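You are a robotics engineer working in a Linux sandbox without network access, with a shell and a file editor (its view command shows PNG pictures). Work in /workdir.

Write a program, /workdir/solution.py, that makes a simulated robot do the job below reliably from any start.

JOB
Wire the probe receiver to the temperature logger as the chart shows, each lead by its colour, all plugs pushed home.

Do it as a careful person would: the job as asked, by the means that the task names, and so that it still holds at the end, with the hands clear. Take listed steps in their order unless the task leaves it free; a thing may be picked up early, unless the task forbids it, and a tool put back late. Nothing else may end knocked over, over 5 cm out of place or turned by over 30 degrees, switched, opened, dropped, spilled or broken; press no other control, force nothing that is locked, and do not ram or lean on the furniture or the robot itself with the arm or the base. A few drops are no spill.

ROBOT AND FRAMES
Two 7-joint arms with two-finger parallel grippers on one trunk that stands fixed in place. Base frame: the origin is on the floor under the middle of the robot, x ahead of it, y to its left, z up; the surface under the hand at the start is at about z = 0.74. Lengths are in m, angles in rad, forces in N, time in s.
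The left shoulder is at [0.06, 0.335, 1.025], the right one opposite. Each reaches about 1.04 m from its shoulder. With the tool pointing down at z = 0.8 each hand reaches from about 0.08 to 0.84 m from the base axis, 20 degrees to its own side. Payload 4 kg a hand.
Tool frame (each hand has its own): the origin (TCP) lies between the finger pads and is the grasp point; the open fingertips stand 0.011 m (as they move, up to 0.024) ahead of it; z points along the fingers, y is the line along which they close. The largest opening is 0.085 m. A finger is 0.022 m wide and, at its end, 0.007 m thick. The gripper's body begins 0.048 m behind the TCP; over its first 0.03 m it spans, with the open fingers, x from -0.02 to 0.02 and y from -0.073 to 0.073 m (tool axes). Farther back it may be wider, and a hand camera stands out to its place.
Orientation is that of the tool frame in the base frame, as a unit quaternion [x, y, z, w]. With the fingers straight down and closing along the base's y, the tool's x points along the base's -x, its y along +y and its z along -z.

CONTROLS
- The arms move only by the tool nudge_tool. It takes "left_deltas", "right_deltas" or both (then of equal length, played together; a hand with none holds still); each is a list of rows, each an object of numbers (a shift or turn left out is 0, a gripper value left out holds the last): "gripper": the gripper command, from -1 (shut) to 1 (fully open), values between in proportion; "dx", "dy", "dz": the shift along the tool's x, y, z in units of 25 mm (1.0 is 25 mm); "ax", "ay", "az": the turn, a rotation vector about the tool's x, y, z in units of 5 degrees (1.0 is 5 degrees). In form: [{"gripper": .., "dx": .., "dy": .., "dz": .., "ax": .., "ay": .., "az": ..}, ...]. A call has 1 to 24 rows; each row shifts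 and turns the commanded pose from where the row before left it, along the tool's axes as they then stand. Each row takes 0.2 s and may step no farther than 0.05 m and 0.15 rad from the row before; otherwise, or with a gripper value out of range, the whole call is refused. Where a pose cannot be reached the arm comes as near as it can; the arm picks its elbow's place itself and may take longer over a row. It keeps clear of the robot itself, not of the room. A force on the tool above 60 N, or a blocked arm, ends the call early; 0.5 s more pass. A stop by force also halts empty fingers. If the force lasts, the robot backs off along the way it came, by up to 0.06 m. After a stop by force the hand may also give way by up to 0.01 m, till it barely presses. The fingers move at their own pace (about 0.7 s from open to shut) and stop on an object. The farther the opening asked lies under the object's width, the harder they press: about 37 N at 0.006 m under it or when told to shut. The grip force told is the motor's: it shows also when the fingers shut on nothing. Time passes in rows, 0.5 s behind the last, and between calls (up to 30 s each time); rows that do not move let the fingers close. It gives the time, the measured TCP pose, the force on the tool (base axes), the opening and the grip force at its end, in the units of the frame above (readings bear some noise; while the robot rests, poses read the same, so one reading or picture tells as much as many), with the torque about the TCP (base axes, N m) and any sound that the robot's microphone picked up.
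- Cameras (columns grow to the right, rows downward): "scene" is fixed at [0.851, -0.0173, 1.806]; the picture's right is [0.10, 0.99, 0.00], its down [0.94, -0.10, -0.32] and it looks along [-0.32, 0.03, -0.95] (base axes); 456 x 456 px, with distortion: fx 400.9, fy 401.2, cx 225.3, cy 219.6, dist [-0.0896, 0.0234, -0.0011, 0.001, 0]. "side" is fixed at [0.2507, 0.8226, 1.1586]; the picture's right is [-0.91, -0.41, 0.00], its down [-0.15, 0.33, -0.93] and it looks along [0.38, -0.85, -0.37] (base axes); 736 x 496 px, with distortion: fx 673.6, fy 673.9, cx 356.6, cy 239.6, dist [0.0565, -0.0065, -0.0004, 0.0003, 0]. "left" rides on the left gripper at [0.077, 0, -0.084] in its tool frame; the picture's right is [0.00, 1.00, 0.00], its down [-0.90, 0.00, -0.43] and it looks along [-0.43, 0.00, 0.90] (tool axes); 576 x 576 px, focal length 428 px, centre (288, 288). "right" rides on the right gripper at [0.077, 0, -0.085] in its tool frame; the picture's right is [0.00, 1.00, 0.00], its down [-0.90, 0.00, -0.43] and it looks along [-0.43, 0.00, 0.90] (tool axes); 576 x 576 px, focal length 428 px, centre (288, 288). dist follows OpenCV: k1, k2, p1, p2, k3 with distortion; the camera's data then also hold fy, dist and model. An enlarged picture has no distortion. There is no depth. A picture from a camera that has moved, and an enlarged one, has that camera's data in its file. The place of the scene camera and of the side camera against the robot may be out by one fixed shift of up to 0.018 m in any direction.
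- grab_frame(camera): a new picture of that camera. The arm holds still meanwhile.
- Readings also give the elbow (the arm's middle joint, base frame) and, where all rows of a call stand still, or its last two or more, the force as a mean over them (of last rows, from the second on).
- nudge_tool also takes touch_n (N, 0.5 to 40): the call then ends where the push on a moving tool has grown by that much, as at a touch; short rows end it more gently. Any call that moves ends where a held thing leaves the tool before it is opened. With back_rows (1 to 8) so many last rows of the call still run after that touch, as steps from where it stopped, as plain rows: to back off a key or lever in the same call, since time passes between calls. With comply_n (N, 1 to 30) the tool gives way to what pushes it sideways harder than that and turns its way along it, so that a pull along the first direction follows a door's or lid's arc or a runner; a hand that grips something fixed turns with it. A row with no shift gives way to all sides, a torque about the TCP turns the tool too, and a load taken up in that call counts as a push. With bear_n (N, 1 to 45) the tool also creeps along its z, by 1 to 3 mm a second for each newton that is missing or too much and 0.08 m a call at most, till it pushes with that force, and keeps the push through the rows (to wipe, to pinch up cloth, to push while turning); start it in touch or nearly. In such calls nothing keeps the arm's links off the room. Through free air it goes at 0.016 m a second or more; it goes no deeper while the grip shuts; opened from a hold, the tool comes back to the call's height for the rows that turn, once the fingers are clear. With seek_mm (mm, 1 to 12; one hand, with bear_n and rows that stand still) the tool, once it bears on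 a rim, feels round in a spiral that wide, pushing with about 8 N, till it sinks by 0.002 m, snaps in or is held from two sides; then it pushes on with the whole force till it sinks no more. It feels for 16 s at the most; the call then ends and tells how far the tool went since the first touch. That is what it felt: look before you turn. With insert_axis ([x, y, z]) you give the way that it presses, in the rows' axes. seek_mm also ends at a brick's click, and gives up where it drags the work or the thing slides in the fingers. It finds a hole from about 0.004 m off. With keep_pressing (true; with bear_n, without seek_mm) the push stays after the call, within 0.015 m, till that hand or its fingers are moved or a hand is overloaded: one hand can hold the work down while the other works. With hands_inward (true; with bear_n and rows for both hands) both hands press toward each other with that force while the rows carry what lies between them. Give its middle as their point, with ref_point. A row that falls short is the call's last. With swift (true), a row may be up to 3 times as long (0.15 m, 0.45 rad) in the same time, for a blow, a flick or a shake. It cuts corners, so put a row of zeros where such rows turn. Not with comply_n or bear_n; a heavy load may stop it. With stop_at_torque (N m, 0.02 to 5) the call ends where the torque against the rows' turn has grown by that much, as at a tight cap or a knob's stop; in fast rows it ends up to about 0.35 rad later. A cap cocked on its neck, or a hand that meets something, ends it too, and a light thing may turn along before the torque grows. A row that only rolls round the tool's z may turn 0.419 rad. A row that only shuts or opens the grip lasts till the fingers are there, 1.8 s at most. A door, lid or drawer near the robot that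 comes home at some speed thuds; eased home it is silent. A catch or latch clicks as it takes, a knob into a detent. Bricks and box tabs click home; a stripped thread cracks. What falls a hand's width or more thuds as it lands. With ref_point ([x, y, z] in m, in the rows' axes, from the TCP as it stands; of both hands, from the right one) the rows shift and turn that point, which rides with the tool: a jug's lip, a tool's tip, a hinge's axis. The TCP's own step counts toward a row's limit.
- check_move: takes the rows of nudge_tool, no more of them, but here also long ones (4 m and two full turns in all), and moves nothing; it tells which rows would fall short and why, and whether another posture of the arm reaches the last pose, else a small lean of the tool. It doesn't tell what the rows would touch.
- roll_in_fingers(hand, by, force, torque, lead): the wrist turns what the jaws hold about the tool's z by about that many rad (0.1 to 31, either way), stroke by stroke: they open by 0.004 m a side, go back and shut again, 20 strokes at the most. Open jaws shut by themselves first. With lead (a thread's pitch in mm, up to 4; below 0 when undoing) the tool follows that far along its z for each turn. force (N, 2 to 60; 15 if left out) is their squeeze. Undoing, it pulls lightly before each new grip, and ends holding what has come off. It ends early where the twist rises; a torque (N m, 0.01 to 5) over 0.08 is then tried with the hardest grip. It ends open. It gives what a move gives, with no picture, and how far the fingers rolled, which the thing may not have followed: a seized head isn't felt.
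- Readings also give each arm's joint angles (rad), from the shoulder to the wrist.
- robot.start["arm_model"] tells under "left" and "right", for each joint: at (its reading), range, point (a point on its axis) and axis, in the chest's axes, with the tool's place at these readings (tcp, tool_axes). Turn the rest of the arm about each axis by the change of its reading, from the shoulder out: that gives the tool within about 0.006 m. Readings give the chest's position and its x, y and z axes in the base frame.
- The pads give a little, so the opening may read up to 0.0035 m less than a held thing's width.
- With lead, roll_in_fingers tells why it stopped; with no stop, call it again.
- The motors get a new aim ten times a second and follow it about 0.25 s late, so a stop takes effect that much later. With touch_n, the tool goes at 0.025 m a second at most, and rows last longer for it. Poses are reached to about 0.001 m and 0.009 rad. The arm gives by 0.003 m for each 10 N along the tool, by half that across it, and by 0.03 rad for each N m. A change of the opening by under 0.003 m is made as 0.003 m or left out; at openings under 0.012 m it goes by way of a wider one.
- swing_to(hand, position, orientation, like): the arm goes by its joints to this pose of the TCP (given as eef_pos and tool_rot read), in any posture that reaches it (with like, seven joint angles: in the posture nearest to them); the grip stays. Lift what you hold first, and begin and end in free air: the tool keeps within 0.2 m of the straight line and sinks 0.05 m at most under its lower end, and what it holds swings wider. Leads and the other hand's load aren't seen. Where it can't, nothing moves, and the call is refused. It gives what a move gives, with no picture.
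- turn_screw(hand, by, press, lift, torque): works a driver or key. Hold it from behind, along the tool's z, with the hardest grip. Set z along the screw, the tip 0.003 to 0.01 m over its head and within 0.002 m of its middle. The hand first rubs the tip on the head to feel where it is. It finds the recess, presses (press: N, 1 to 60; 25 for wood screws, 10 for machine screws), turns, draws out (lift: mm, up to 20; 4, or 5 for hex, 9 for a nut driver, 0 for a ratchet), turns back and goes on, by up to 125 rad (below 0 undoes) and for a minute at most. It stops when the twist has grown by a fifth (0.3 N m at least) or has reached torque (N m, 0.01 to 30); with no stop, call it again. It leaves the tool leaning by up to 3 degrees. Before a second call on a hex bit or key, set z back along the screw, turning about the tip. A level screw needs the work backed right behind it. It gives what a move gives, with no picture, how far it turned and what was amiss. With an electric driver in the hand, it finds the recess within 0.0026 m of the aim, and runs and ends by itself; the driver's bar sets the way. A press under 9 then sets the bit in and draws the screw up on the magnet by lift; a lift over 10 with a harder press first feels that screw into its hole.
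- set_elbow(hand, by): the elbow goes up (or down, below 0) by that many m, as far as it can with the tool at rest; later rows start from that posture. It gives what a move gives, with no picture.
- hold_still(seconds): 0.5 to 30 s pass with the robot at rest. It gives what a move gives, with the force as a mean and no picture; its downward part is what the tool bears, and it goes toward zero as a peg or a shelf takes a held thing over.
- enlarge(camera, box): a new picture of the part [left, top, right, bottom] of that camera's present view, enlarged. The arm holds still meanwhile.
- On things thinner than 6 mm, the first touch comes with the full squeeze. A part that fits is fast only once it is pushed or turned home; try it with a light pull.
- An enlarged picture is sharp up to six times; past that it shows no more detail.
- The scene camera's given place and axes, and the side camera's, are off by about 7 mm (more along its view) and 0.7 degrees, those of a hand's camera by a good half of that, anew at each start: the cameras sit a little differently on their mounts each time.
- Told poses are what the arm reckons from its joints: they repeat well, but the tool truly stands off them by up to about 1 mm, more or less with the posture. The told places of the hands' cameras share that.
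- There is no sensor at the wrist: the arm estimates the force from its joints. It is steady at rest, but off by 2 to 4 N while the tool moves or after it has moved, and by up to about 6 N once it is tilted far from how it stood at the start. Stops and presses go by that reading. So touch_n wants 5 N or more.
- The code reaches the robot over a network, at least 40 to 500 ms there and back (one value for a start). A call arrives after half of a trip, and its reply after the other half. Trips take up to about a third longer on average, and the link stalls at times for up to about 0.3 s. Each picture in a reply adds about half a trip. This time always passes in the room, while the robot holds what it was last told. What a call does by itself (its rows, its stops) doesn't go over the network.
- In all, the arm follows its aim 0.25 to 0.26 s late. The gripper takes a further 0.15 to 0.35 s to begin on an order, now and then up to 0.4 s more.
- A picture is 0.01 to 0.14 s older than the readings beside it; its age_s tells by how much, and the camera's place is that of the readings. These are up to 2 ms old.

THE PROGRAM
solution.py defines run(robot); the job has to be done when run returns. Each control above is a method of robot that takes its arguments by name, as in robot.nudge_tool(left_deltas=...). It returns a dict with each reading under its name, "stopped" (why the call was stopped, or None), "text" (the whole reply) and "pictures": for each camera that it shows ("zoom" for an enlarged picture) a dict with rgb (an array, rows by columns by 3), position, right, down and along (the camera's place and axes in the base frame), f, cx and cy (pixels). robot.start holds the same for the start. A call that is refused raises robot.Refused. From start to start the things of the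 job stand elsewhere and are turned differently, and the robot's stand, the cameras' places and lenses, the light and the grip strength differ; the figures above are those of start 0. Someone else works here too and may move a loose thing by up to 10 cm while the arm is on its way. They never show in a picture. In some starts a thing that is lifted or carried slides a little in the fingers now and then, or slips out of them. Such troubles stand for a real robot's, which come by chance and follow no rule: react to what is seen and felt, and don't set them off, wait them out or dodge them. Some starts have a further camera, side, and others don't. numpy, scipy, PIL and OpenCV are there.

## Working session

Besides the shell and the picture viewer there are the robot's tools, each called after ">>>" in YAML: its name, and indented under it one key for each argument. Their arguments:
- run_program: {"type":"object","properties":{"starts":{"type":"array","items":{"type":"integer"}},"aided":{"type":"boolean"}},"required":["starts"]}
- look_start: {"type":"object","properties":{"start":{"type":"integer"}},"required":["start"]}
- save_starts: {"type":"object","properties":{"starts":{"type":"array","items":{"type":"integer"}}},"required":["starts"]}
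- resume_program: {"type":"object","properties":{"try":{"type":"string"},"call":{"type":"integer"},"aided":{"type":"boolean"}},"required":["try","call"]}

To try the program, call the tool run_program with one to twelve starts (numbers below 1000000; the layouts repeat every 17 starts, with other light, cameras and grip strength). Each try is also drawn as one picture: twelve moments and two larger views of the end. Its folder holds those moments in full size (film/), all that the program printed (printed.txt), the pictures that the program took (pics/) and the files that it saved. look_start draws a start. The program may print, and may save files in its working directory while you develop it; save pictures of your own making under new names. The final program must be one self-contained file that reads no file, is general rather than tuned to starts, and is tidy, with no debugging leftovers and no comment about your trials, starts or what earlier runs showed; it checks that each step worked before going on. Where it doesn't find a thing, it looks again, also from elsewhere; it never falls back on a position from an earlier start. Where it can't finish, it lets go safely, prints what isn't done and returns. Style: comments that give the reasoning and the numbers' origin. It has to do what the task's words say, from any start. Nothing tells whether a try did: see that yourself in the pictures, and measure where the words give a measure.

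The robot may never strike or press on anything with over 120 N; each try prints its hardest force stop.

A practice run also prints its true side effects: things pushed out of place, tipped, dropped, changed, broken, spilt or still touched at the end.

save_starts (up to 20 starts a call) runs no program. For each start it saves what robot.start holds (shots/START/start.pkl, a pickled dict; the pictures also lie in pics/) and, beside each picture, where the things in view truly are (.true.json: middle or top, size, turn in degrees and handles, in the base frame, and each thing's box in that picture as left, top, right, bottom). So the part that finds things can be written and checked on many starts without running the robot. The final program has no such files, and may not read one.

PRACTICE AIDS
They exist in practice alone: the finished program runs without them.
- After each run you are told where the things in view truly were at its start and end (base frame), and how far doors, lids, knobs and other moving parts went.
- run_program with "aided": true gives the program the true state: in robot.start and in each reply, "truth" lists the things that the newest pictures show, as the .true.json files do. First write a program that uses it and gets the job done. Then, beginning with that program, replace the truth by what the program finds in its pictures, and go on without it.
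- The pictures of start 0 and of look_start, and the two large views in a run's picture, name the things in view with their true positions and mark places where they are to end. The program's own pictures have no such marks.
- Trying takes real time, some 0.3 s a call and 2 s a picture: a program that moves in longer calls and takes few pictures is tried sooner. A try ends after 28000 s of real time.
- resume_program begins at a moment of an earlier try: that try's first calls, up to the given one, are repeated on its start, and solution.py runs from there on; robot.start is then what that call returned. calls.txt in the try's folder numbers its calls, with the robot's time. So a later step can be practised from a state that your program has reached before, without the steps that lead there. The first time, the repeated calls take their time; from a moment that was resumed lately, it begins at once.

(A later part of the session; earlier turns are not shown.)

>>> run_program:
  starts: [0,1,2,3]
  aided: true

```text
start 0: the program ran to its end; ended at 253 s after 137 calls; force stops 0; side effects: yellow lead b is still touched; picture: runs/015_start0/film.png
truly, at the start (base frame, m): red lead middle [0.619, -0.327, 0.742]; red plug middle [0.77, -0.341, 0.747], turned -95.0 degrees; red plug middle [0.468, -0.314, 0.747], turned -95.0 degrees; orange lead middle [0.575, 0.19, 0.742]; orange plug middle [0.726, 0.196, 0.747], turned -88.0 degrees; orange plug middle [0.423, 0.183, 0.747], turned -88.0 degrees; purple lead middle [0.725, 0.249, 0.743]; purple plug middle [0.87, 0.205, 0.747], turned -108.0 degrees; purple plug middle [0.576, 0.286, 0.747], turned -102.0 degrees; blue lead middle [0.629, -0.275, 0.742]; blue plug middle [0.778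, -0.302, 0.747], turned -100.0 degrees; blue plug middle [0.479, -0.248, 0.747], turned -100.0 degrees; white lead middle [0.585, 0.363, 0.742]; white plug middle [0.728, 0.413, 0.747], turned -71.0 degrees; white plug middle [0.443, 0.312, 0.747], turned -71.0 degrees; yellow lead middle [0.619, 0.237, 0.743]
truly, at the end (base frame, m): red lead middle [0.619, -0.327, 0.742]; red plug middle [0.77, -0.341, 0.747], turned -95.0 degrees; red plug middle [0.468, -0.314, 0.747], turned -95.0 degrees; orange lead middle [0.572, 0.188, 0.742]; orange plug middle [0.722, 0.195, 0.747], turned -86.0 degrees; orange plug middle [0.423, 0.183, 0.747], turned -89.0 degrees; purple lead middle [0.51, 0.189, 0.747]; purple plug middle [0.628, 0.226, 0.749], turned -39.0 degrees; purple plug middle [0.516, 0.265, 0.747], turned 148.0 degrees; blue lead middle [0.629, -0.275, 0.742]; blue plug middle [0.778, -0.302, 0.747], turned -100.0 degrees; blue plug middle [0.479, -0.248, 0.747], turned -100.0 degrees; white lead middle [0.585, 0.364, 0.742]; white plug middle [0.728, 0.413, 0.747], turned -71.0 degrees; white plug middle [0.442, 0.312, 0.747], turned -70.0 degrees; yellow lead middle [0.406, 0.017, 0.941]
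EXIT too many troubles

start 1: the program ran to its end; ended at 135 s after 76 calls; force stops 0; side effects: green lead a is still touched; picture: runs/015_start1/film.png
truly, at the start (base frame, m): red lead middle [0.549, -0.399, 0.742]; red plug middle [0.69, -0.345, 0.747], turned -69.0 degrees; red plug middle [0.407, -0.454, 0.747], turned -69.0 degrees; orange lead middle [0.552, 0.213, 0.743]; orange plug middle [0.703, 0.211, 0.747], turned -92.0 degrees; orange plug middle [0.401, 0.214, 0.747], turned -91.0 degrees; purple lead middle [0.733, 0.251, 0.749]; purple plug middle [0.884, 0.247, 0.747], turned -92.0 degrees; purple plug middle [0.581, 0.257, 0.747], turned -92.0 degrees; blue lead middle [0.538, -0.236, 0.743]; blue plug middle [0.686, -0.271, 0.747], turned -105.0 degrees; blue plug middle [0.39, -0.202, 0.747], turned -103.0 degrees; white lead middle [0.75, 0.363, 0.742]; white plug middle [0.897, 0.328, 0.747], turned -103.0 degrees; white plug middle [0.602, 0.397, 0.747], turned -103.0 degrees; yellow lead middle [0.662, 0.254, 0.743]
truly, at the end (base frame, m): red lead middle [0.549, -0.399, 0.742]; red plug middle [0.69, -0.345, 0.747], turned -69.0 degrees; red plug middle [0.407, -0.454, 0.747], turned -69.0 degrees; orange lead middle [0.552, 0.213, 0.743]; orange plug middle [0.703, 0.211, 0.747], turned -92.0 degrees; orange plug middle [0.401, 0.214, 0.747], turned -91.0 degrees; purple lead middle [0.733, 0.251, 0.749]; purple plug middle [0.884, 0.247, 0.747], turned -92.0 degrees; purple plug middle [0.581, 0.257, 0.747], turned -92.0 degrees; blue lead middle [0.528, -0.247, 0.742]; blue plug middle [0.663, -0.262, 0.747], turned -81.0 degrees; blue plug middle [0.39, -0.202, 0.747], turned -105.0 degrees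; white lead middle [0.75, 0.363, 0.742]; white plug middle [0.897, 0.328, 0.747], turned -103.0 degrees; white plug middle [0.602, 0.397, 0.747], turned -103.0 degrees; yellow lead middle [0.662, 0.254, 0.743]
EXIT too many troubles

start 2: the program ran to its end; ended at 141 s after 76 calls; force stops 0; side effects: green lead a is still touched; picture: runs/015_start2/film.png
truly, at the start (base frame, m): red lead middle [0.774, -0.258, 0.742]; red plug middle [0.918, -0.304, 0.747], turned -108.0 degrees; red plug middle [0.629, -0.212, 0.747], turned -108.0 degrees; orange lead middle [0.557, 0.225, 0.744]; orange plug middle [0.709, 0.233, 0.747], turned -90.0 degrees; orange plug middle [0.406, 0.228, 0.747], turned -89.0 degrees; purple lead middle [0.664, 0.291, 0.742]; purple plug middle [0.815, 0.298, 0.747], turned -87.0 degrees; purple plug middle [0.512, 0.284, 0.747], turned -87.0 degrees; blue lead middle [0.597, -0.254, 0.742]; blue plug middle [0.748, -0.262, 0.747], turned -93.0 degrees; blue plug middle [0.446, -0.245, 0.747], turned -93.0 degrees; white lead middle [0.576, 0.383, 0.742]; white plug middle [0.725, 0.358, 0.747], turned -99.0 degrees; white plug middle [0.426, 0.408, 0.747], turned -99.0 degrees; yellow lead middle [0.661, 0.215, 0.742]
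truly, at the end (base frame, m): red lead middle [0.774, -0.258, 0.742]; red plug middle [0.918, -0.304, 0.747], turned -108.0 degrees; red plug middle [0.629, -0.212, 0.747], turned -108.0 degrees; orange lead middle [0.557, 0.225, 0.744]; orange plug middle [0.709, 0.233, 0.747], turned -90.0 degrees; orange plug middle [0.406, 0.228, 0.747], turned -89.0 degrees; purple lead middle [0.664, 0.291, 0.742]; purple plug middle [0.815, 0.298, 0.747], turned -87.0 degrees; purple plug middle [0.512, 0.284, 0.747], turned -87.0 degrees; blue lead middle [0.597, -0.254, 0.742]; blue plug middle [0.748, -0.262, 0.747], turned -93.0 degrees; blue plug middle [0.446, -0.245, 0.747], turned -93.0 degrees; white lead middle [0.576, 0.383, 0.742]; white plug middle [0.725, 0.358, 0.747], turned -99.0 degrees; white plug middle [0.426, 0.408, 0.747], turned -99.0 degrees; yellow lead middle [0.661, 0.215, 0.742]
EXIT too many troubles

start 3: the program ran to its end; ended at 144 s after 77 calls; force stops 0; side effects: green lead a is still touched; picture: runs/015_start3/film.png
truly, at the start (base frame, m): red lead middle [0.721, -0.292, 0.743]; red plug middle [0.872, -0.288, 0.747], turned -90.0 degrees; red plug middle [0.57, -0.296, 0.747], turned -89.0 degrees; orange lead middle [0.633, 0.155, 0.743]; orange plug middle [0.78, 0.173, 0.747], turned -78.0 degrees; orange plug middle [0.484, 0.112, 0.747], turned -78.0 degrees; purple lead middle [0.778, 0.349, 0.742]; purple plug middle [0.926, 0.392, 0.747], turned -77.0 degrees; purple plug middle [0.631, 0.323, 0.747], turned -77.0 degrees; blue lead middle [0.596, -0.2, 0.742]; blue plug middle [0.746, -0.223, 0.747], turned -99.0 degrees; blue plug middle [0.446, -0.176, 0.747], turned -99.0 degrees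; white lead middle [0.654, 0.377, 0.742]; white plug middle [0.805, 0.389, 0.747], turned -86.0 degrees; white plug middle [0.503, 0.365, 0.747], turned -86.0 degrees; yellow lead middle [0.591, 0.3, 0.742]
truly, at the end (base frame, m): red lead middle [0.461, -0.398, 0.742]; red plug middle [0.476, -0.322, 0.747], turned 21.0 degrees; red plug middle [0.349, -0.339, 0.747], turned -152.0 degrees; orange lead middle [0.633, 0.155, 0.743]; orange plug middle [0.78, 0.173, 0.747], turned -78.0 degrees; orange plug middle [0.484, 0.112, 0.747], turned -78.0 degrees; purple lead middle [0.778, 0.349, 0.742]; purple plug middle [0.926, 0.392, 0.747], turned -77.0 degrees; purple plug middle [0.631, 0.323, 0.747], turned -77.0 degrees; blue lead middle [0.596, -0.2, 0.742]; blue plug middle [0.746, -0.223, 0.747], turned -99.0 degrees; blue plug middle [0.446, -0.176, 0.747], turned -99.0 degrees; white lead middle [0.654, 0.377, 0.742]; white plug middle [0.805, 0.389, 0.747], turned -86.0 degrees; white plug middle [0.503, 0.365, 0.747], turned -86.0 degrees; yellow lead middle [0.591, 0.3, 0.742]
EXIT too many troubles
```

```bash
cd /workdir; for s in 0 1 2 3; do echo "#### $s"; grep -v "^   t \|^   pic" runs/015_start$s/trace.txt | cut -c1-260 | sed -n '3,32p'; done
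```

```text
#### 0
===== green 46.6
LYING 0.13 green [ 0.7069 -0.4384  0.7471] [ 0.9931 -0.1166  0.0116] tilt 90.7 roll 34 score 0.97 None
LYING 0.00 green [ 0.4117 -0.4042  0.7471] [-0.9944  0.1015 -0.0289] tilt 88.3 roll 79 score 0.94 None
CLOSE green [ 0.4119 -0.4037  0.7459] [-0.9932  0.1158 -0.0137] tilt 89.2 roll 86 score 0.91 None
GUESS green [0.4078 0.0297 0.7853] [ 0.1006 -0.1204 -0.9876] tilt 9.0 roll 55 score 0.99 None
HANG green [0.4086 0.0302 0.7856] [ 0.0961 -0.1252 -0.9875] tilt 9.1 roll 57 score 0.97 None
   hang miss [0.001  0.0063 0.0019] exit [0.7632 0.646  0.0143]
HELD left in tool [ 4.5 -0.1 16.8] tip [21.9  0.2 38.6] angle 38.6 clear 4.3 score 0.97 width 0.014 True
GUESS green [0.438  0.0254 0.7847] [-0.2468 -0.0792 -0.9658] tilt 15.0 roll 72 score 0.96 None
HANG green [0.4376 0.0257 0.7849] [-0.2632 -0.0722 -0.962 ] tilt 15.8 roll 70 score 0.95 None
   hang miss [0.0203 0.0036 0.0045] exit [-0.1158 -0.4862  0.8661]
HELD right in tool [ 3.6  0.4 18.3] tip [21.5  0.7 39.8] angle 39.8 clear 4.9 score 0.90 width 0.014 True
RING left [('receiver', array([-0.5, -0.4,  0. ]))]
HELD left in tool [ 4.3 -0.8 18. ] tip [20.8 -0.7 40.6] angle 36.1 clear 5.2 score 0.96 width 0.014 True
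RING right [('logger', array([-0.3, -0.2,  0. ]))]
HELD right in tool [ 2.6  0.6 19.1] tip [21.3  0.8 39.9] angle 42.1 clear 4.7 score 0.92 width 0.014 True
   aim miss [ 0.3169 -0.0335  3.3867]
   NOTE 136.8 ['the left tool went since the first touch: [0.0, 0.0002, -0.0115]', 'heard: snap', 'stopped in row 3 (left hand): it sank and bears again, or is held from two sides; the commanded pose is now the measured one']
SEAT left tip [ -0.5  -2.7 -16.3] turned [-2.   0.3 -0.6] True
   aim miss [-0.2556 -0.016   3.2439]
   NOTE 142.7 ['the right tool went since the first touch: [0.0003, 0.0004, -0.0085]', 'heard: snap', 'stopped in row 3 (right hand): it sank and bears again, or is held from two sides; the commanded pose is now the measured one']
SEAT right tip [  2.3   0.3 -15.4] turned [-0.2 -3.  -0.7] True
===== yellow 151.4
LYING 0.01 yellow [0.4694 0.2315 0.7469] [-0.9972 -0.064  -0.0375] tilt 87.9 roll 47 score 0.96 None
LYING 0.16 yellow [0.7692 0.2449 0.7467] [ 0.9966  0.0821 -0.0055] tilt 89.7 roll 90 score 0.96 None
LYING 0.16 yellow [0.7692 0.2449 0.7467] [ 0.9966  0.082  -0.0048] tilt 89.7 roll 1 score 0.96 None
LYING 0.73 yellow [0.5064 0.2272 0.747 ] [ 0.9754 -0.2174  0.035 ] tilt 92.0 roll 34 score 0.55 None
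LYING 1.00 yellow [ 0.8309 -0.1299  0.7471] [-0.1431 -0.9897  0.0012] tilt 90.1 roll 85 score 0.74 None
CLOSE yellow [0.4709 0.2311 0.7468] [-0.9988 -0.0473 -0.0111] tilt 89.4 roll 40 score 0.94 None
GUESS yellow [ 0.4069 -0.003   0.7833] [ 0.0847  0.0771 -0.9934] tilt 6.6 roll 37 score 0.91 None
#### 1
===== green 49.3
LYING 0.03 green [ 0.5081 -0.2531  0.747 ] [-0.9757  0.2016 -0.0855] tilt 85.1 roll 55 score 0.97 None
LYING 1.00 green [ 0.799  -0.3167  0.7471] [ 0.9755 -0.2187 -0.0223] tilt 88.7 roll 41 score 0.96 None
LYING 1.00 green [ 0.8067 -0.1477  0.7468] [-0.0182 -0.9998  0.0022] tilt 90.1 roll 88 score 0.67 None
CLOSE green [ 0.509  -0.2532  0.7462] [-0.9768  0.2069 -0.0554] tilt 86.8 roll 77 score 0.92 None
GUESS green [0.4042 0.0262 0.7801] [ 0.127  -0.0991 -0.9869] tilt 9.3 roll 56 score 0.98 None
HANG green [0.4077 0.0307 0.7843] [ 0.1006 -0.1263 -0.9869] tilt 9.3 roll 55 score 0.95 None
   hang miss [-0.      0.0069  0.0031] exit [0.7689 0.637  0.0556]
HELD left in tool [ 3.3 -0.  16.8] tip [20.8  0.2 38.6] angle 38.7 clear 3.6 score 0.94 width 0.014 True
GUESS green [0.4345 0.0272 0.7894] [-0.2512 -0.1087 -0.9618] tilt 15.9 roll 62 score 0.97 None
HANG green [0.4379 0.0258 0.787 ] [-0.2979 -0.0808 -0.9512] tilt 18.0 roll 75 score 0.94 None
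   hang miss [0.0206 0.0028 0.0042] exit [-0.1145 -0.4885  0.865 ]
   NOTE 122.2 ['right hand out of reach, approached as far as the arm can: row 3 (row 3: the arm would meet the other arm; short by 0.01 m and 0.0 rad)']
TROUBLE 122.2 a move was stopped
   NOTE 125.6 ['right hand out of reach, approached as far as the arm can: row 5 (row 5: the arm would meet the other arm; short by 0.013 m and 0.0 rad)']
   NOTE 126.5 ['left hand out of reach, approached as far as the arm can: row 1 (row 1: the arm would meet the other arm; short by 0.019 m and 0.0 rad)']
TROUBLE 126.5 a move was stopped
   NOTE 128.7 ['right hand out of reach, approached as far as the arm can: row 1 (row 1: the arm would meet the other arm; short by 0.019 m and 0.0 rad)']
   NOTE 129.5 ['left hand out of reach, approached as far as the arm can: row 1 (row 1: the arm would meet the other arm; short by 0.019 m and 0.0 rad)']
TROUBLE 129.5 a move was stopped
   NOTE 131.9 ['right hand out of reach, approached as far as the arm can: row 1 (row 1: the arm would meet the other arm; short by 0.02 m and 0.0 rad)']
   NOTE 132.8 ['left hand out of reach, approached as far as the arm can: row 1 (row 1: the arm would meet the other arm; short by 0.019 m and 0.0 rad)']
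TROUBLE 132.8 a move was stopped
   NOTE 134.9 ['right hand out of reach, approached as far as the arm can: row 1 (row 1: the arm would meet the other arm; short by 0.02 m and 0.0 rad)']
EXIT too many troubles
#### 2
===== green 53.0
LYING 0.00 green [ 0.45   -0.3469  0.747 ] [-0.9949 -0.093  -0.0404] tilt 87.7 roll 52 score 0.97 None
LYING 1.00 green [ 0.7465 -0.318   0.7471] [ 0.9948  0.101  -0.012 ] tilt 89.3 roll 37 score 0.95 None
LYING 1.00 green [ 0.8068 -0.145   0.7469] [ 0.1064  0.9941 -0.023 ] tilt 88.7 roll 69 score 0.58 None
CLOSE green [ 0.4516 -0.3474  0.7463] [-0.9955 -0.0938 -0.0105] tilt 89.4 roll 58 score 0.92 None
GUESS green [0.4061 0.0278 0.7836] [ 0.1068 -0.113  -0.9878] tilt 8.9 roll 56 score 0.99 None
HANG green [0.4079 0.0298 0.7854] [ 0.0938 -0.1273 -0.9874] tilt 9.1 roll 57 score 0.97 None
   hang miss [0.0006 0.0063 0.003 ] exit [0.7662 0.6425 0.0119]
HELD left in tool [ 3.8  0.5 16.8] tip [21.5  0.5 38.5] angle 39.2 clear 3.9 score 0.96 width 0.0141 True
GUESS green [0.4364 0.0292 0.7875] [-0.2739 -0.0869 -0.9578] tilt 16.7 roll 72 score 0.96 None
HANG green [0.437  0.0289 0.7872] [-0.2872 -0.0793 -0.9546] tilt 17.3 roll 70 score 0.95 None
   hang miss [0.0196 0.0059 0.0049] exit [-0.1103 -0.4818  0.8693]
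   NOTE 128.0 ['right hand out of reach, approached as far as the arm can: row 3 (row 3: the arm would meet the other arm; short by 0.009 m and 0.0 rad)']
TROUBLE 128.0 a move was stopped
   NOTE 131.5 ['right hand out of reach, approached as far as the arm can: row 5 (row 5: the arm would meet the other arm; short by 0.016 m and 0.0 rad)']
   NOTE 132.4 ['left hand out of reach, approached as far as the arm can: row 1 (row 1: the arm would meet the other arm; short by 0.018 m and 0.0 rad)']
TROUBLE 132.4 a move was stopped
   NOTE 134.8 ['right hand out of reach, approached as far as the arm can: row 1 (row 1: the arm would meet the other arm; short by 0.016 m and 0.0 rad)']
   NOTE 135.7 ['left hand out of reach, approached as far as the arm can: row 1 (row 1: the arm would meet the other arm; short by 0.018 m and 0.0 rad)']
TROUBLE 135.7 a move was stopped
   NOTE 138.1 ['right hand out of reach, approached as far as the arm can: row 1 (row 1: the arm would meet the other arm; short by 0.02 m and 0.0 rad)']
   NOTE 138.9 ['left hand out of reach, approached as far as the arm can: row 1 (row 1: the arm would meet the other arm; short by 0.018 m and 0.0 rad)']
TROUBLE 138.9 a move was stopped
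   NOTE 141.3 ['right hand out of reach, approached as far as the arm can: row 1 (row 1: the arm would meet the other arm; short by 0.02 m and 0.0 rad)']
EXIT too many troubles
#### 3
{'blue': {'receiver': 3, 'logger': 2}, 'green': {'receiver': 6, 'logger': 5}, 'orange': {'receiver': 1, 'logger': 0}, 'purple': {'receiver': 2, 'logger': 4}, 'red': {'receiver': 0, 'logger': 1}, 'white': {'receiver': 4, 'logger': 3}, 'yellow': {'receiver': 5, 
===== green 51.5
LYING 0.11 green [ 0.6643 -0.3448  0.7471] [-0.9521 -0.3011 -0.0534] tilt 86.9 roll 55 score 0.97 None
CLOSE green [ 0.6638 -0.3456  0.7467] [-0.9567 -0.2898 -0.0282] tilt 88.4 roll 46 score 0.93 None
GUESS green [0.4488 0.0297 0.7829] [ 0.0938 -0.117  -0.9887] tilt 8.6 roll 55 score 0.99 None
HANG green [0.4494 0.0296 0.7833] [ 0.0901 -0.1196 -0.9887] tilt 8.6 roll 55 score 0.98 None
   hang miss [0.0014 0.006  0.0006] exit [0.7595 0.6499 0.0279]
HELD left in tool [ 4.3 -1.6 18. ] tip [22.  -1.8 39.7] angle 39.0 clear 5.1 score 0.95 width 0.014 True
GUESS green [0.4807 0.0289 0.7876] [-0.2728 -0.1098 -0.9558] tilt 17.1 roll 81 score 0.91 None
HANG green [0.4812 0.0293 0.7873] [-0.2986 -0.1047 -0.9486] tilt 18.4 roll 79 score 0.95 None
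   hang miss [0.0216 0.0059 0.005 ] exit [-0.1011 -0.4887  0.8666]
   NOTE 130.8 ['right hand out of reach, approached as far as the arm can: row 4 (row 4: the arm would meet the other arm; short by 0.008 m and 0.0 rad)']
TROUBLE 130.8 a move was stopped
   NOTE 134.0 ['right hand out of reach, approached as far as the arm can: row 5 (row 5: the arm would meet the other arm; short by 0.016 m and 0.0 rad)']
   NOTE 134.9 ['left hand out of reach, approached as far as the arm can: row 1 (row 1: the arm would meet the other arm; short by 0.019 m and 0.0 rad)']
TROUBLE 134.9 a move was stopped
   NOTE 137.3 ['right hand out of reach, approached as far as the arm can: row 1 (row 1: the arm would meet the other arm; short by 0.016 m and 0.0 rad)']
   NOTE 138.2 ['left hand out of reach, approached as far as the arm can: row 1 (row 1: the arm would meet the other arm; short by 0.019 m and 0.0 rad)']
TROUBLE 138.2 a move was stopped
   NOTE 140.5 ['right hand out of reach, approached as far as the arm can: row 1 (row 1: the arm would meet the other arm; short by 0.02 m and 0.0 rad)']
   NOTE 141.4 ['left hand out of reach, approached as far as the arm can: row 1 (row 1: the arm would meet the other arm; short by 0.019 m and 0.0 rad)']
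TROUBLE 141.4 a move was stopped
   NOTE 143.7 ['right hand out of reach, approached as far as the arm can: row 1 (row 1: the arm would meet the other arm; short by 0.02 m and 0.0 rad)']
EXIT too many troubles
```

```bash
cd /workdir && grep -v "^   pic" runs/015_start0/trace.txt | cut -c1-220 | sed -n '/===== yellow/,$p' | head -70; echo; grep -v "^   pic" runs/015_start1/trace.txt | cut -c1-220 | sed -n '/HELD left/,$p' | head -22
```

```text
===== yellow 151.4
   t 155.8 left [0.6717 0.309  1.0483] [ 0.9 -1.  -0.5] F [0.3, -0.2, 0.4] w 0.0853 q [ 0.05  0.62  0.02  1.   -0.    1.35 -0.02]
   t 155.8 right [ 0.6705 -0.311   1.0483] [-0.3 -1.  -0.5] F [0.7, 0.1, 1.5] w 0.085 q [ 0.02  0.62 -0.03  1.    0.03  1.35 -0.05]
LYING 0.01 yellow [0.4694 0.2315 0.7469] [-0.9972 -0.064  -0.0375] tilt 87.9 roll 47 score 0.96 None
LYING 0.16 yellow [0.7692 0.2449 0.7467] [ 0.9966  0.0821 -0.0055] tilt 89.7 roll 90 score 0.96 None
LYING 0.16 yellow [0.7692 0.2449 0.7467] [ 0.9966  0.082  -0.0048] tilt 89.7 roll 1 score 0.96 None
LYING 0.73 yellow [0.5064 0.2272 0.747 ] [ 0.9754 -0.2174  0.035 ] tilt 92.0 roll 34 score 0.55 None
LYING 1.00 yellow [ 0.8309 -0.1299  0.7471] [-0.1431 -0.9897  0.0012] tilt 90.1 roll 85 score 0.74 None
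   t 159.9 left [0.4681 0.2308 0.8576] [-1.3 -0.7  0.7] F [-0.9, 0.0, 1.3] w 0.0454 q [ 0.24  0.5   0.01  1.88 -0.    0.76 -0.3 ]
CLOSE yellow [0.4709 0.2311 0.7468] [-0.9988 -0.0473 -0.0111] tilt 89.4 roll 40 score 0.94 None
   t 161.8 left [0.4707 0.231  0.7943] [-0.2 -0.1  0.3] F [-0.4, -0.6, -0.6] w 0.0284 q [ 0.22  0.63 -0.    1.92 -0.01  0.59 -0.27]
   t 163.6 left [0.4708 0.2317 0.7693] [-0.1  0.6  0.3] F [-0.1, 0.4, 1.2] w 0.0284 q [ 0.24  0.68  0.    1.94 -0.    0.52 -0.28]
   t 164.7 left [0.4706 0.2317 0.7692]  F [-0.2, 0.5, 1.3] w 0.014 q [ 0.24  0.68  0.    1.94 -0.    0.52 -0.28]
   t 168.9 left [0.4721 0.2296 1.1954] [ 1.5 -2.1 -0.4] F [0.3, 0.7, 0.8] w 0.014 q [ 0.24  0.29  0.01  1.04  0.    1.82 -0.28]
   t 172.9 left [0.3711 0.0536 1.1956] [-0.5  0.4 -0.2] F [1.1, 0.9, 0.0] w 0.014 q [ 0.55  0.28 -0.26  1.05  0.07  1.82 -0.09]
   t 175.1 left [0.3718 0.0545 1.036 ] [0.2 1.3 0.2] F [-0.3, 0.5, 0.5] w 0.014 q [ 0.53  0.29 -0.26  1.56  0.08  1.3  -0.1 ]
   t 176.5 left [0.372  0.0523 1.0562] [ 0.4 -0.9  0.4] F [-0.9, 0.5, 0.6] w 0.014 q [ 0.53  0.28 -0.26  1.51  0.07  1.36 -0.1 ]
   t 181.9 left [0.3717 0.0524 1.0895] [ 0.1 -0.8 -1.3] F [0.4, -0.3, -0.7] w 0.014 q [ 0.53  0.26 -0.26  1.42  0.07  1.47 -0.09]
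   t 187.2 right [ 0.4165 -0.1357  0.9222] [ 0.1  0.4 -0.9] F [0.1, -0.9, 1.5] w 0.085 q [ 0.34  0.37 -0.56  2.    0.75  0.9   1.26]
   t 189.0 right [0.335  0.0679 0.8817] [ 0.5  0.7 -0.1] F [1.0, 0.4, 0.5] w 0.085 q [ 0.98  0.74 -0.49  1.59  0.86  1.27  0.75]
GUESS yellow [ 0.4069 -0.003   0.7833] [ 0.0847  0.0771 -0.9934] tilt 6.6 roll 37 score 0.91 None
   t 191.5 right [ 0.335  -0.0086  0.8737] [ 0.5 -0.5 -0.1] F [0.3, -0.5, -0.1] w 0.085 q [ 0.78  0.48 -0.56  2.17  1.24  0.78  0.93]
HANG yellow [0.3857 0.0051 0.8056] [ 0.2478 -0.1588 -0.9557] tilt 17.1 roll 25 score 0.08 None
   hang miss [-0.0173 -0.0178  0.0249] exit [ 0.7617 -0.6479  0.0103]
TROUBLE 191.5 the plug does not hang free
   t 193.8 right [ 0.3347 -0.0084  0.8736]  F [0.8, -0.3, 0.9] w 0.0356 q [ 0.78  0.48 -0.56  2.17  1.24  0.78  0.92]
   t 196.8 right [ 0.4301 -0.1697  0.9303] [0.1 0.3 0.3] F [1.3, 1.5, 1.1] w 0.0356 q [ 0.25  0.32 -0.5   2.01  0.66  0.85  1.46]
   t 198.0 left [0.3711 0.0537 1.0353] [-0.5  0.5 -0.5] F [-1.2, 0.2, 0.2] w 0.014 q [ 0.53  0.29 -0.26  1.57  0.08  1.3  -0.1 ]
   t 199.6 left [0.3722 0.053  1.0567] [ 0.6 -0.2  0.9] F [-0.3, 0.1, 0.6] w 0.014 q [ 0.53  0.28 -0.26  1.51  0.07  1.36 -0.1 ]
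   t 204.8 left [0.372  0.0532 1.0909] [0.4 0.  0.1] F [-0.1, 0.3, 0.2] w 0.014 q [ 0.53  0.26 -0.26  1.42  0.07  1.47 -0.09]
   t 207.7 right [0.335  0.0663 0.8813] [ 0.5 -0.9 -0.5] F [1.8, -1.4, -0.3] w 0.0853 q [ 1.01  0.72 -0.44  1.6   0.83  1.24  0.78]
GUESS yellow [ 0.4106 -0.0149  0.7861] [ 0.1022  0.0101 -0.9947] tilt 5.9 roll 39 score 0.97 None
   t 210.9 right [ 0.337  -0.0199  0.8767] [-1.2  0.1  0.1] F [-0.5, -0.2, 0.3] w 0.0853 q [ 0.79  0.45 -0.5   2.19  1.22  0.74  0.97]
HANG yellow [ 0.4004 -0.0097  0.7896] [ 0.1225  0.0553 -0.9909] tilt 7.7 roll 27 score 0.39 None
   hang miss [-0.0067 -0.0284  0.0071] exit [ 0.767  -0.6415  0.0149]
TROUBLE 210.9 the plug does not hang free
   t 213.4 right [ 0.3373 -0.0195  0.8768]  F [-0.2, -0.8, 1.1] w 0.0353 q [ 0.79  0.45 -0.5   2.19  1.22  0.74  0.97]
   t 216.2 right [ 0.4302 -0.171   0.9298] [ 0.2 -1.  -0.2] F [0.0, 0.4, 0.7] w 0.0353 q [ 0.29  0.31 -0.44  2.01  0.64  0.82  1.49]
   t 217.4 left [0.3714 0.0533 1.0349] [-0.2  0.1 -0.9] F [0.6, 0.8, 2.3] w 0.014 q [ 0.53  0.29 -0.26  1.56  0.08  1.31 -0.11]
   t 218.9 left [0.3713 0.0534 1.0572] [-0.3  0.2  1.4] F [0.5, 0.5, -0.8] w 0.014 q [ 0.52  0.28 -0.26  1.51  0.07  1.36 -0.09]
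   t 224.1 left [0.3716 0.0534 1.0911] [-0.   0.2  0.3] F [-0.3, 1.2, 0.1] w 0.014 q [ 0.52  0.26 -0.26  1.42  0.06  1.47 -0.08]
   t 227.1 right [0.3356 0.0663 0.8822] [ 1.1 -0.9  0.4] F [-1.8, 0.3, 0.6] w 0.0853 q [ 1.03  0.71 -0.4   1.6   0.8   1.22  0.8 ]
GUESS yellow [ 0.4054 -0.0104  0.7867] [ 0.1007  0.0239 -0.9946] tilt 5.9 roll 39 score 0.97 None
   t 230.2 right [ 0.3321 -0.0149  0.8774] [-0.9  0.5  0.2] F [0.7, 1.2, 0.1] w 0.0853 q [ 0.85  0.44 -0.45  2.18  1.2   0.74  0.96]
HANG yellow [0.3857 0.0022 0.8027] [ 0.0853  0.199  -0.9763] tilt 12.5 roll 90 score 0.18 None
   hang miss [-0.0218 -0.012   0.0201] exit [ 0.7612 -0.6483  0.0173]
TROUBLE 230.2 the plug does not hang free
   t 232.5 right [ 0.3321 -0.0148  0.8774]  F [0.6, 1.2, 0.1] w 0.0353 q [ 0.85  0.44 -0.45  2.18  1.2   0.74  0.96]
   t 235.5 right [ 0.4296 -0.1707  0.9299] [-0.4 -0.7 -0.1] F [-0.7, 0.8, 1.2] w 0.0353 q [ 0.35  0.3  -0.38  2.01  0.61  0.82  1.51]
   t 236.8 left [0.3717 0.0531 1.0359] [ 0.1 -0.1  0.1] F [-0.3, 0.7, 0.9] w 0.014 q [ 0.52  0.29 -0.26  1.56  0.07  1.31 -0.1 ]
   t 238.2 left [0.3712 0.0536 1.0566] [-0.4  0.4  0.8] F [0.3, -0.1, 0.8] w 0.014 q [ 0.53  0.28 -0.26  1.51  0.08  1.37 -0.1 ]
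   t 243.4 left [0.3715 0.0527 1.0904] [-0.1 -0.5 -0.4] F [-0.5, 0.5, -0.6] w 0.014 q [ 0.53  0.27 -0.26  1.41  0.07  1.47 -0.1 ]
   t 245.6 right [0.3336 0.067  0.8823] [-0.9 -0.2  0.5] F [0.7, -0.3, 1.6] w 0.085 q [ 1.07  0.7  -0.33  1.6   0.76  1.2   0.82]
GUESS yellow [0.4064 0.0002 0.7835] [ 0.083   0.0793 -0.9934] tilt 6.6 roll 33 score 0.93 None
   t 248.0 right [ 0.3345 -0.0056  0.8743] [ 0.5 -0.8  0.4] F [0.2, -0.8, 1.5] w 0.085 q [ 0.92  0.45 -0.37  2.16  1.17  0.7   0.99]
HANG yellow [0.3771 0.0115 0.8096] [ 0.159  -0.0543 -0.9858] tilt 9.7 roll 17 score 0.07 None
   hang miss [-0.0284 -0.0099  0.0277] exit [ 0.7657 -0.6431  0.0096]
TROUBLE 248.0 the plug does not hang free
   t 250.1 right [ 0.3346 -0.0049  0.8739]  F [0.2, -0.3, 1.3] w 0.0356 q [ 0.92  0.45 -0.37  2.16  1.17  0.71  0.99]
   t 253.1 right [ 0.4316 -0.1705  0.929 ] [ 1.6 -0.5 -1. ] F [-1.1, 0.1, 1.2] w 0.0356 q [ 0.4   0.29 -0.3   2.02  0.59  0.79  1.55]
EXIT too many troubles

HELD left in tool [ 3.3 -0.  16.8] tip [20.8  0.2 38.6] angle 38.7 clear 3.6 score 0.94 width 0.014 True
   t 97.8 right [ 0.41   -0.0905  0.7848] [ 0.  -0.5 -0.2] F [0.7, -0.4, 0.6] w 0.014 q [ 0.51  0.66 -0.12  1.92  0.14  0.57 -0.03]
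   t 97.8 left [0.4103 0.0699 0.8294] [ 0.3 -0.1 -0.6] F [-2.4, 0.1, -0.1] w 0.014 q [-0.    0.7  -0.24  2.02 -0.93  0.7  -0.74]
   t 99.1 right [ 0.4099 -0.0906  0.7851]  F [0.9, -0.4, 1.0] w 0.0347 q [ 0.51  0.66 -0.12  1.92  0.14  0.57 -0.03]
   t 100.9 right [ 0.4098 -0.1807  0.9352] [-0.2 -0.7  0.2] F [0.1, -0.2, 0.8] w 0.0347 q [ 0.26  0.31 -0.17  1.88  0.06  0.96  0.23]
   t 103.5 left [0.4221 0.0677 0.9919] [1.1 0.  0.2] F [-1.5, 0.8, 0.0] w 0.014 q [ 0.6   0.34  0.1   1.64 -0.2   1.13 -1.78]
   t 105.0 left [0.4202 0.0671 1.0113] [-0.8 -0.6 -0.4] F [-0.4, 0.7, -0.9] w 0.014 q [ 0.6   0.32  0.1   1.6  -0.19  1.19 -1.79]
   t 110.4 left [0.4203 0.0681 1.0478] [-0.7  0.4  1.1] F [0.1, 0.6, 1.0] w 0.014 q [ 0.6   0.29  0.1   1.52 -0.18  1.29 -1.82]
   t 115.9 right [0.3344 0.0686 0.882 ] [-0.1  1.4  0.2] F [-1.1, -2.3, -1.7] w 0.0848 q [ 1.02  0.72 -0.44  1.59  0.83  1.25  0.77]
GUESS green [0.4345 0.0272 0.7894] [-0.2512 -0.1087 -0.9618] tilt 15.9 roll 62 score 0.97 None
   t 118.6 right [0.3616 0.0216 0.8807] [-0.5 -0.5  0.8] F [-0.8, -0.3, -0.6] w 0.0848 q [ 0.78  0.52 -0.51  2.04  1.17  0.78  1.08]
HANG green [0.4379 0.0258 0.787 ] [-0.2979 -0.0808 -0.9512] tilt 18.0 roll 75 score 0.94 None
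   hang miss [0.0206 0.0028 0.0042] exit [-0.1145 -0.4885  0.865 ]
   t 120.9 right [0.41   0.0458 0.804 ] [ 0.4 -0.7 -0.6] F [-1.5, -0.2, 0.5] w 0.04 q [ 0.82  0.86 -0.44  1.6   0.93  1.07  1.17]
   t 122.2 right [0.4269 0.035  0.8047] [-7.5  5.4  0.1] F [-1.3, -0.4, 0.6] w 0.04 q [ 0.78  0.86 -0.44  1.6   0.94  1.05  1.2 ]
   NOTE 122.2 ['right hand out of reach, approached as far as the arm can: row 3 (row 3: the arm would meet the other arm; short by 0.01 m and 0.0 rad)']
TROUBLE 122.2 a move was stopped
   t 123.9 right [0.4267 0.0351 0.8046]  F [-1.2, -0.5, 0.6] w 0.0347 q [ 0.78  0.86 -0.44  1.6   0.94  1.05  1.2 ]
   t 125.6 right [0.4125 0.0161 0.8828] [-17.5 186.1 -47.2] F [-1.0, -2.7, -0.9] w 0.0347 q [ 0.74  0.69 -0.5   1.64  0.85  1.15  1.29]
   NOTE 125.6 ['right hand out of reach, approached as far as the arm can: row 5 (row 5: the arm would meet the other arm; short by 0.013 m and 0.0 rad)']
   t 126.5 left [0.4203 0.0683 1.0478] [-0.7  0.6 56.1] F [-0.6, 0.8, 1.1] w 0.014 q [ 0.6   0.29  0.1   1.52 -0.18  1.29 -1.82]
   NOTE 126.5 ['left hand out of reach, approached as far as the arm can: row 1 (row 1: the arm would meet the other arm; short by 0.019 m and 0.0 rad)']
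```

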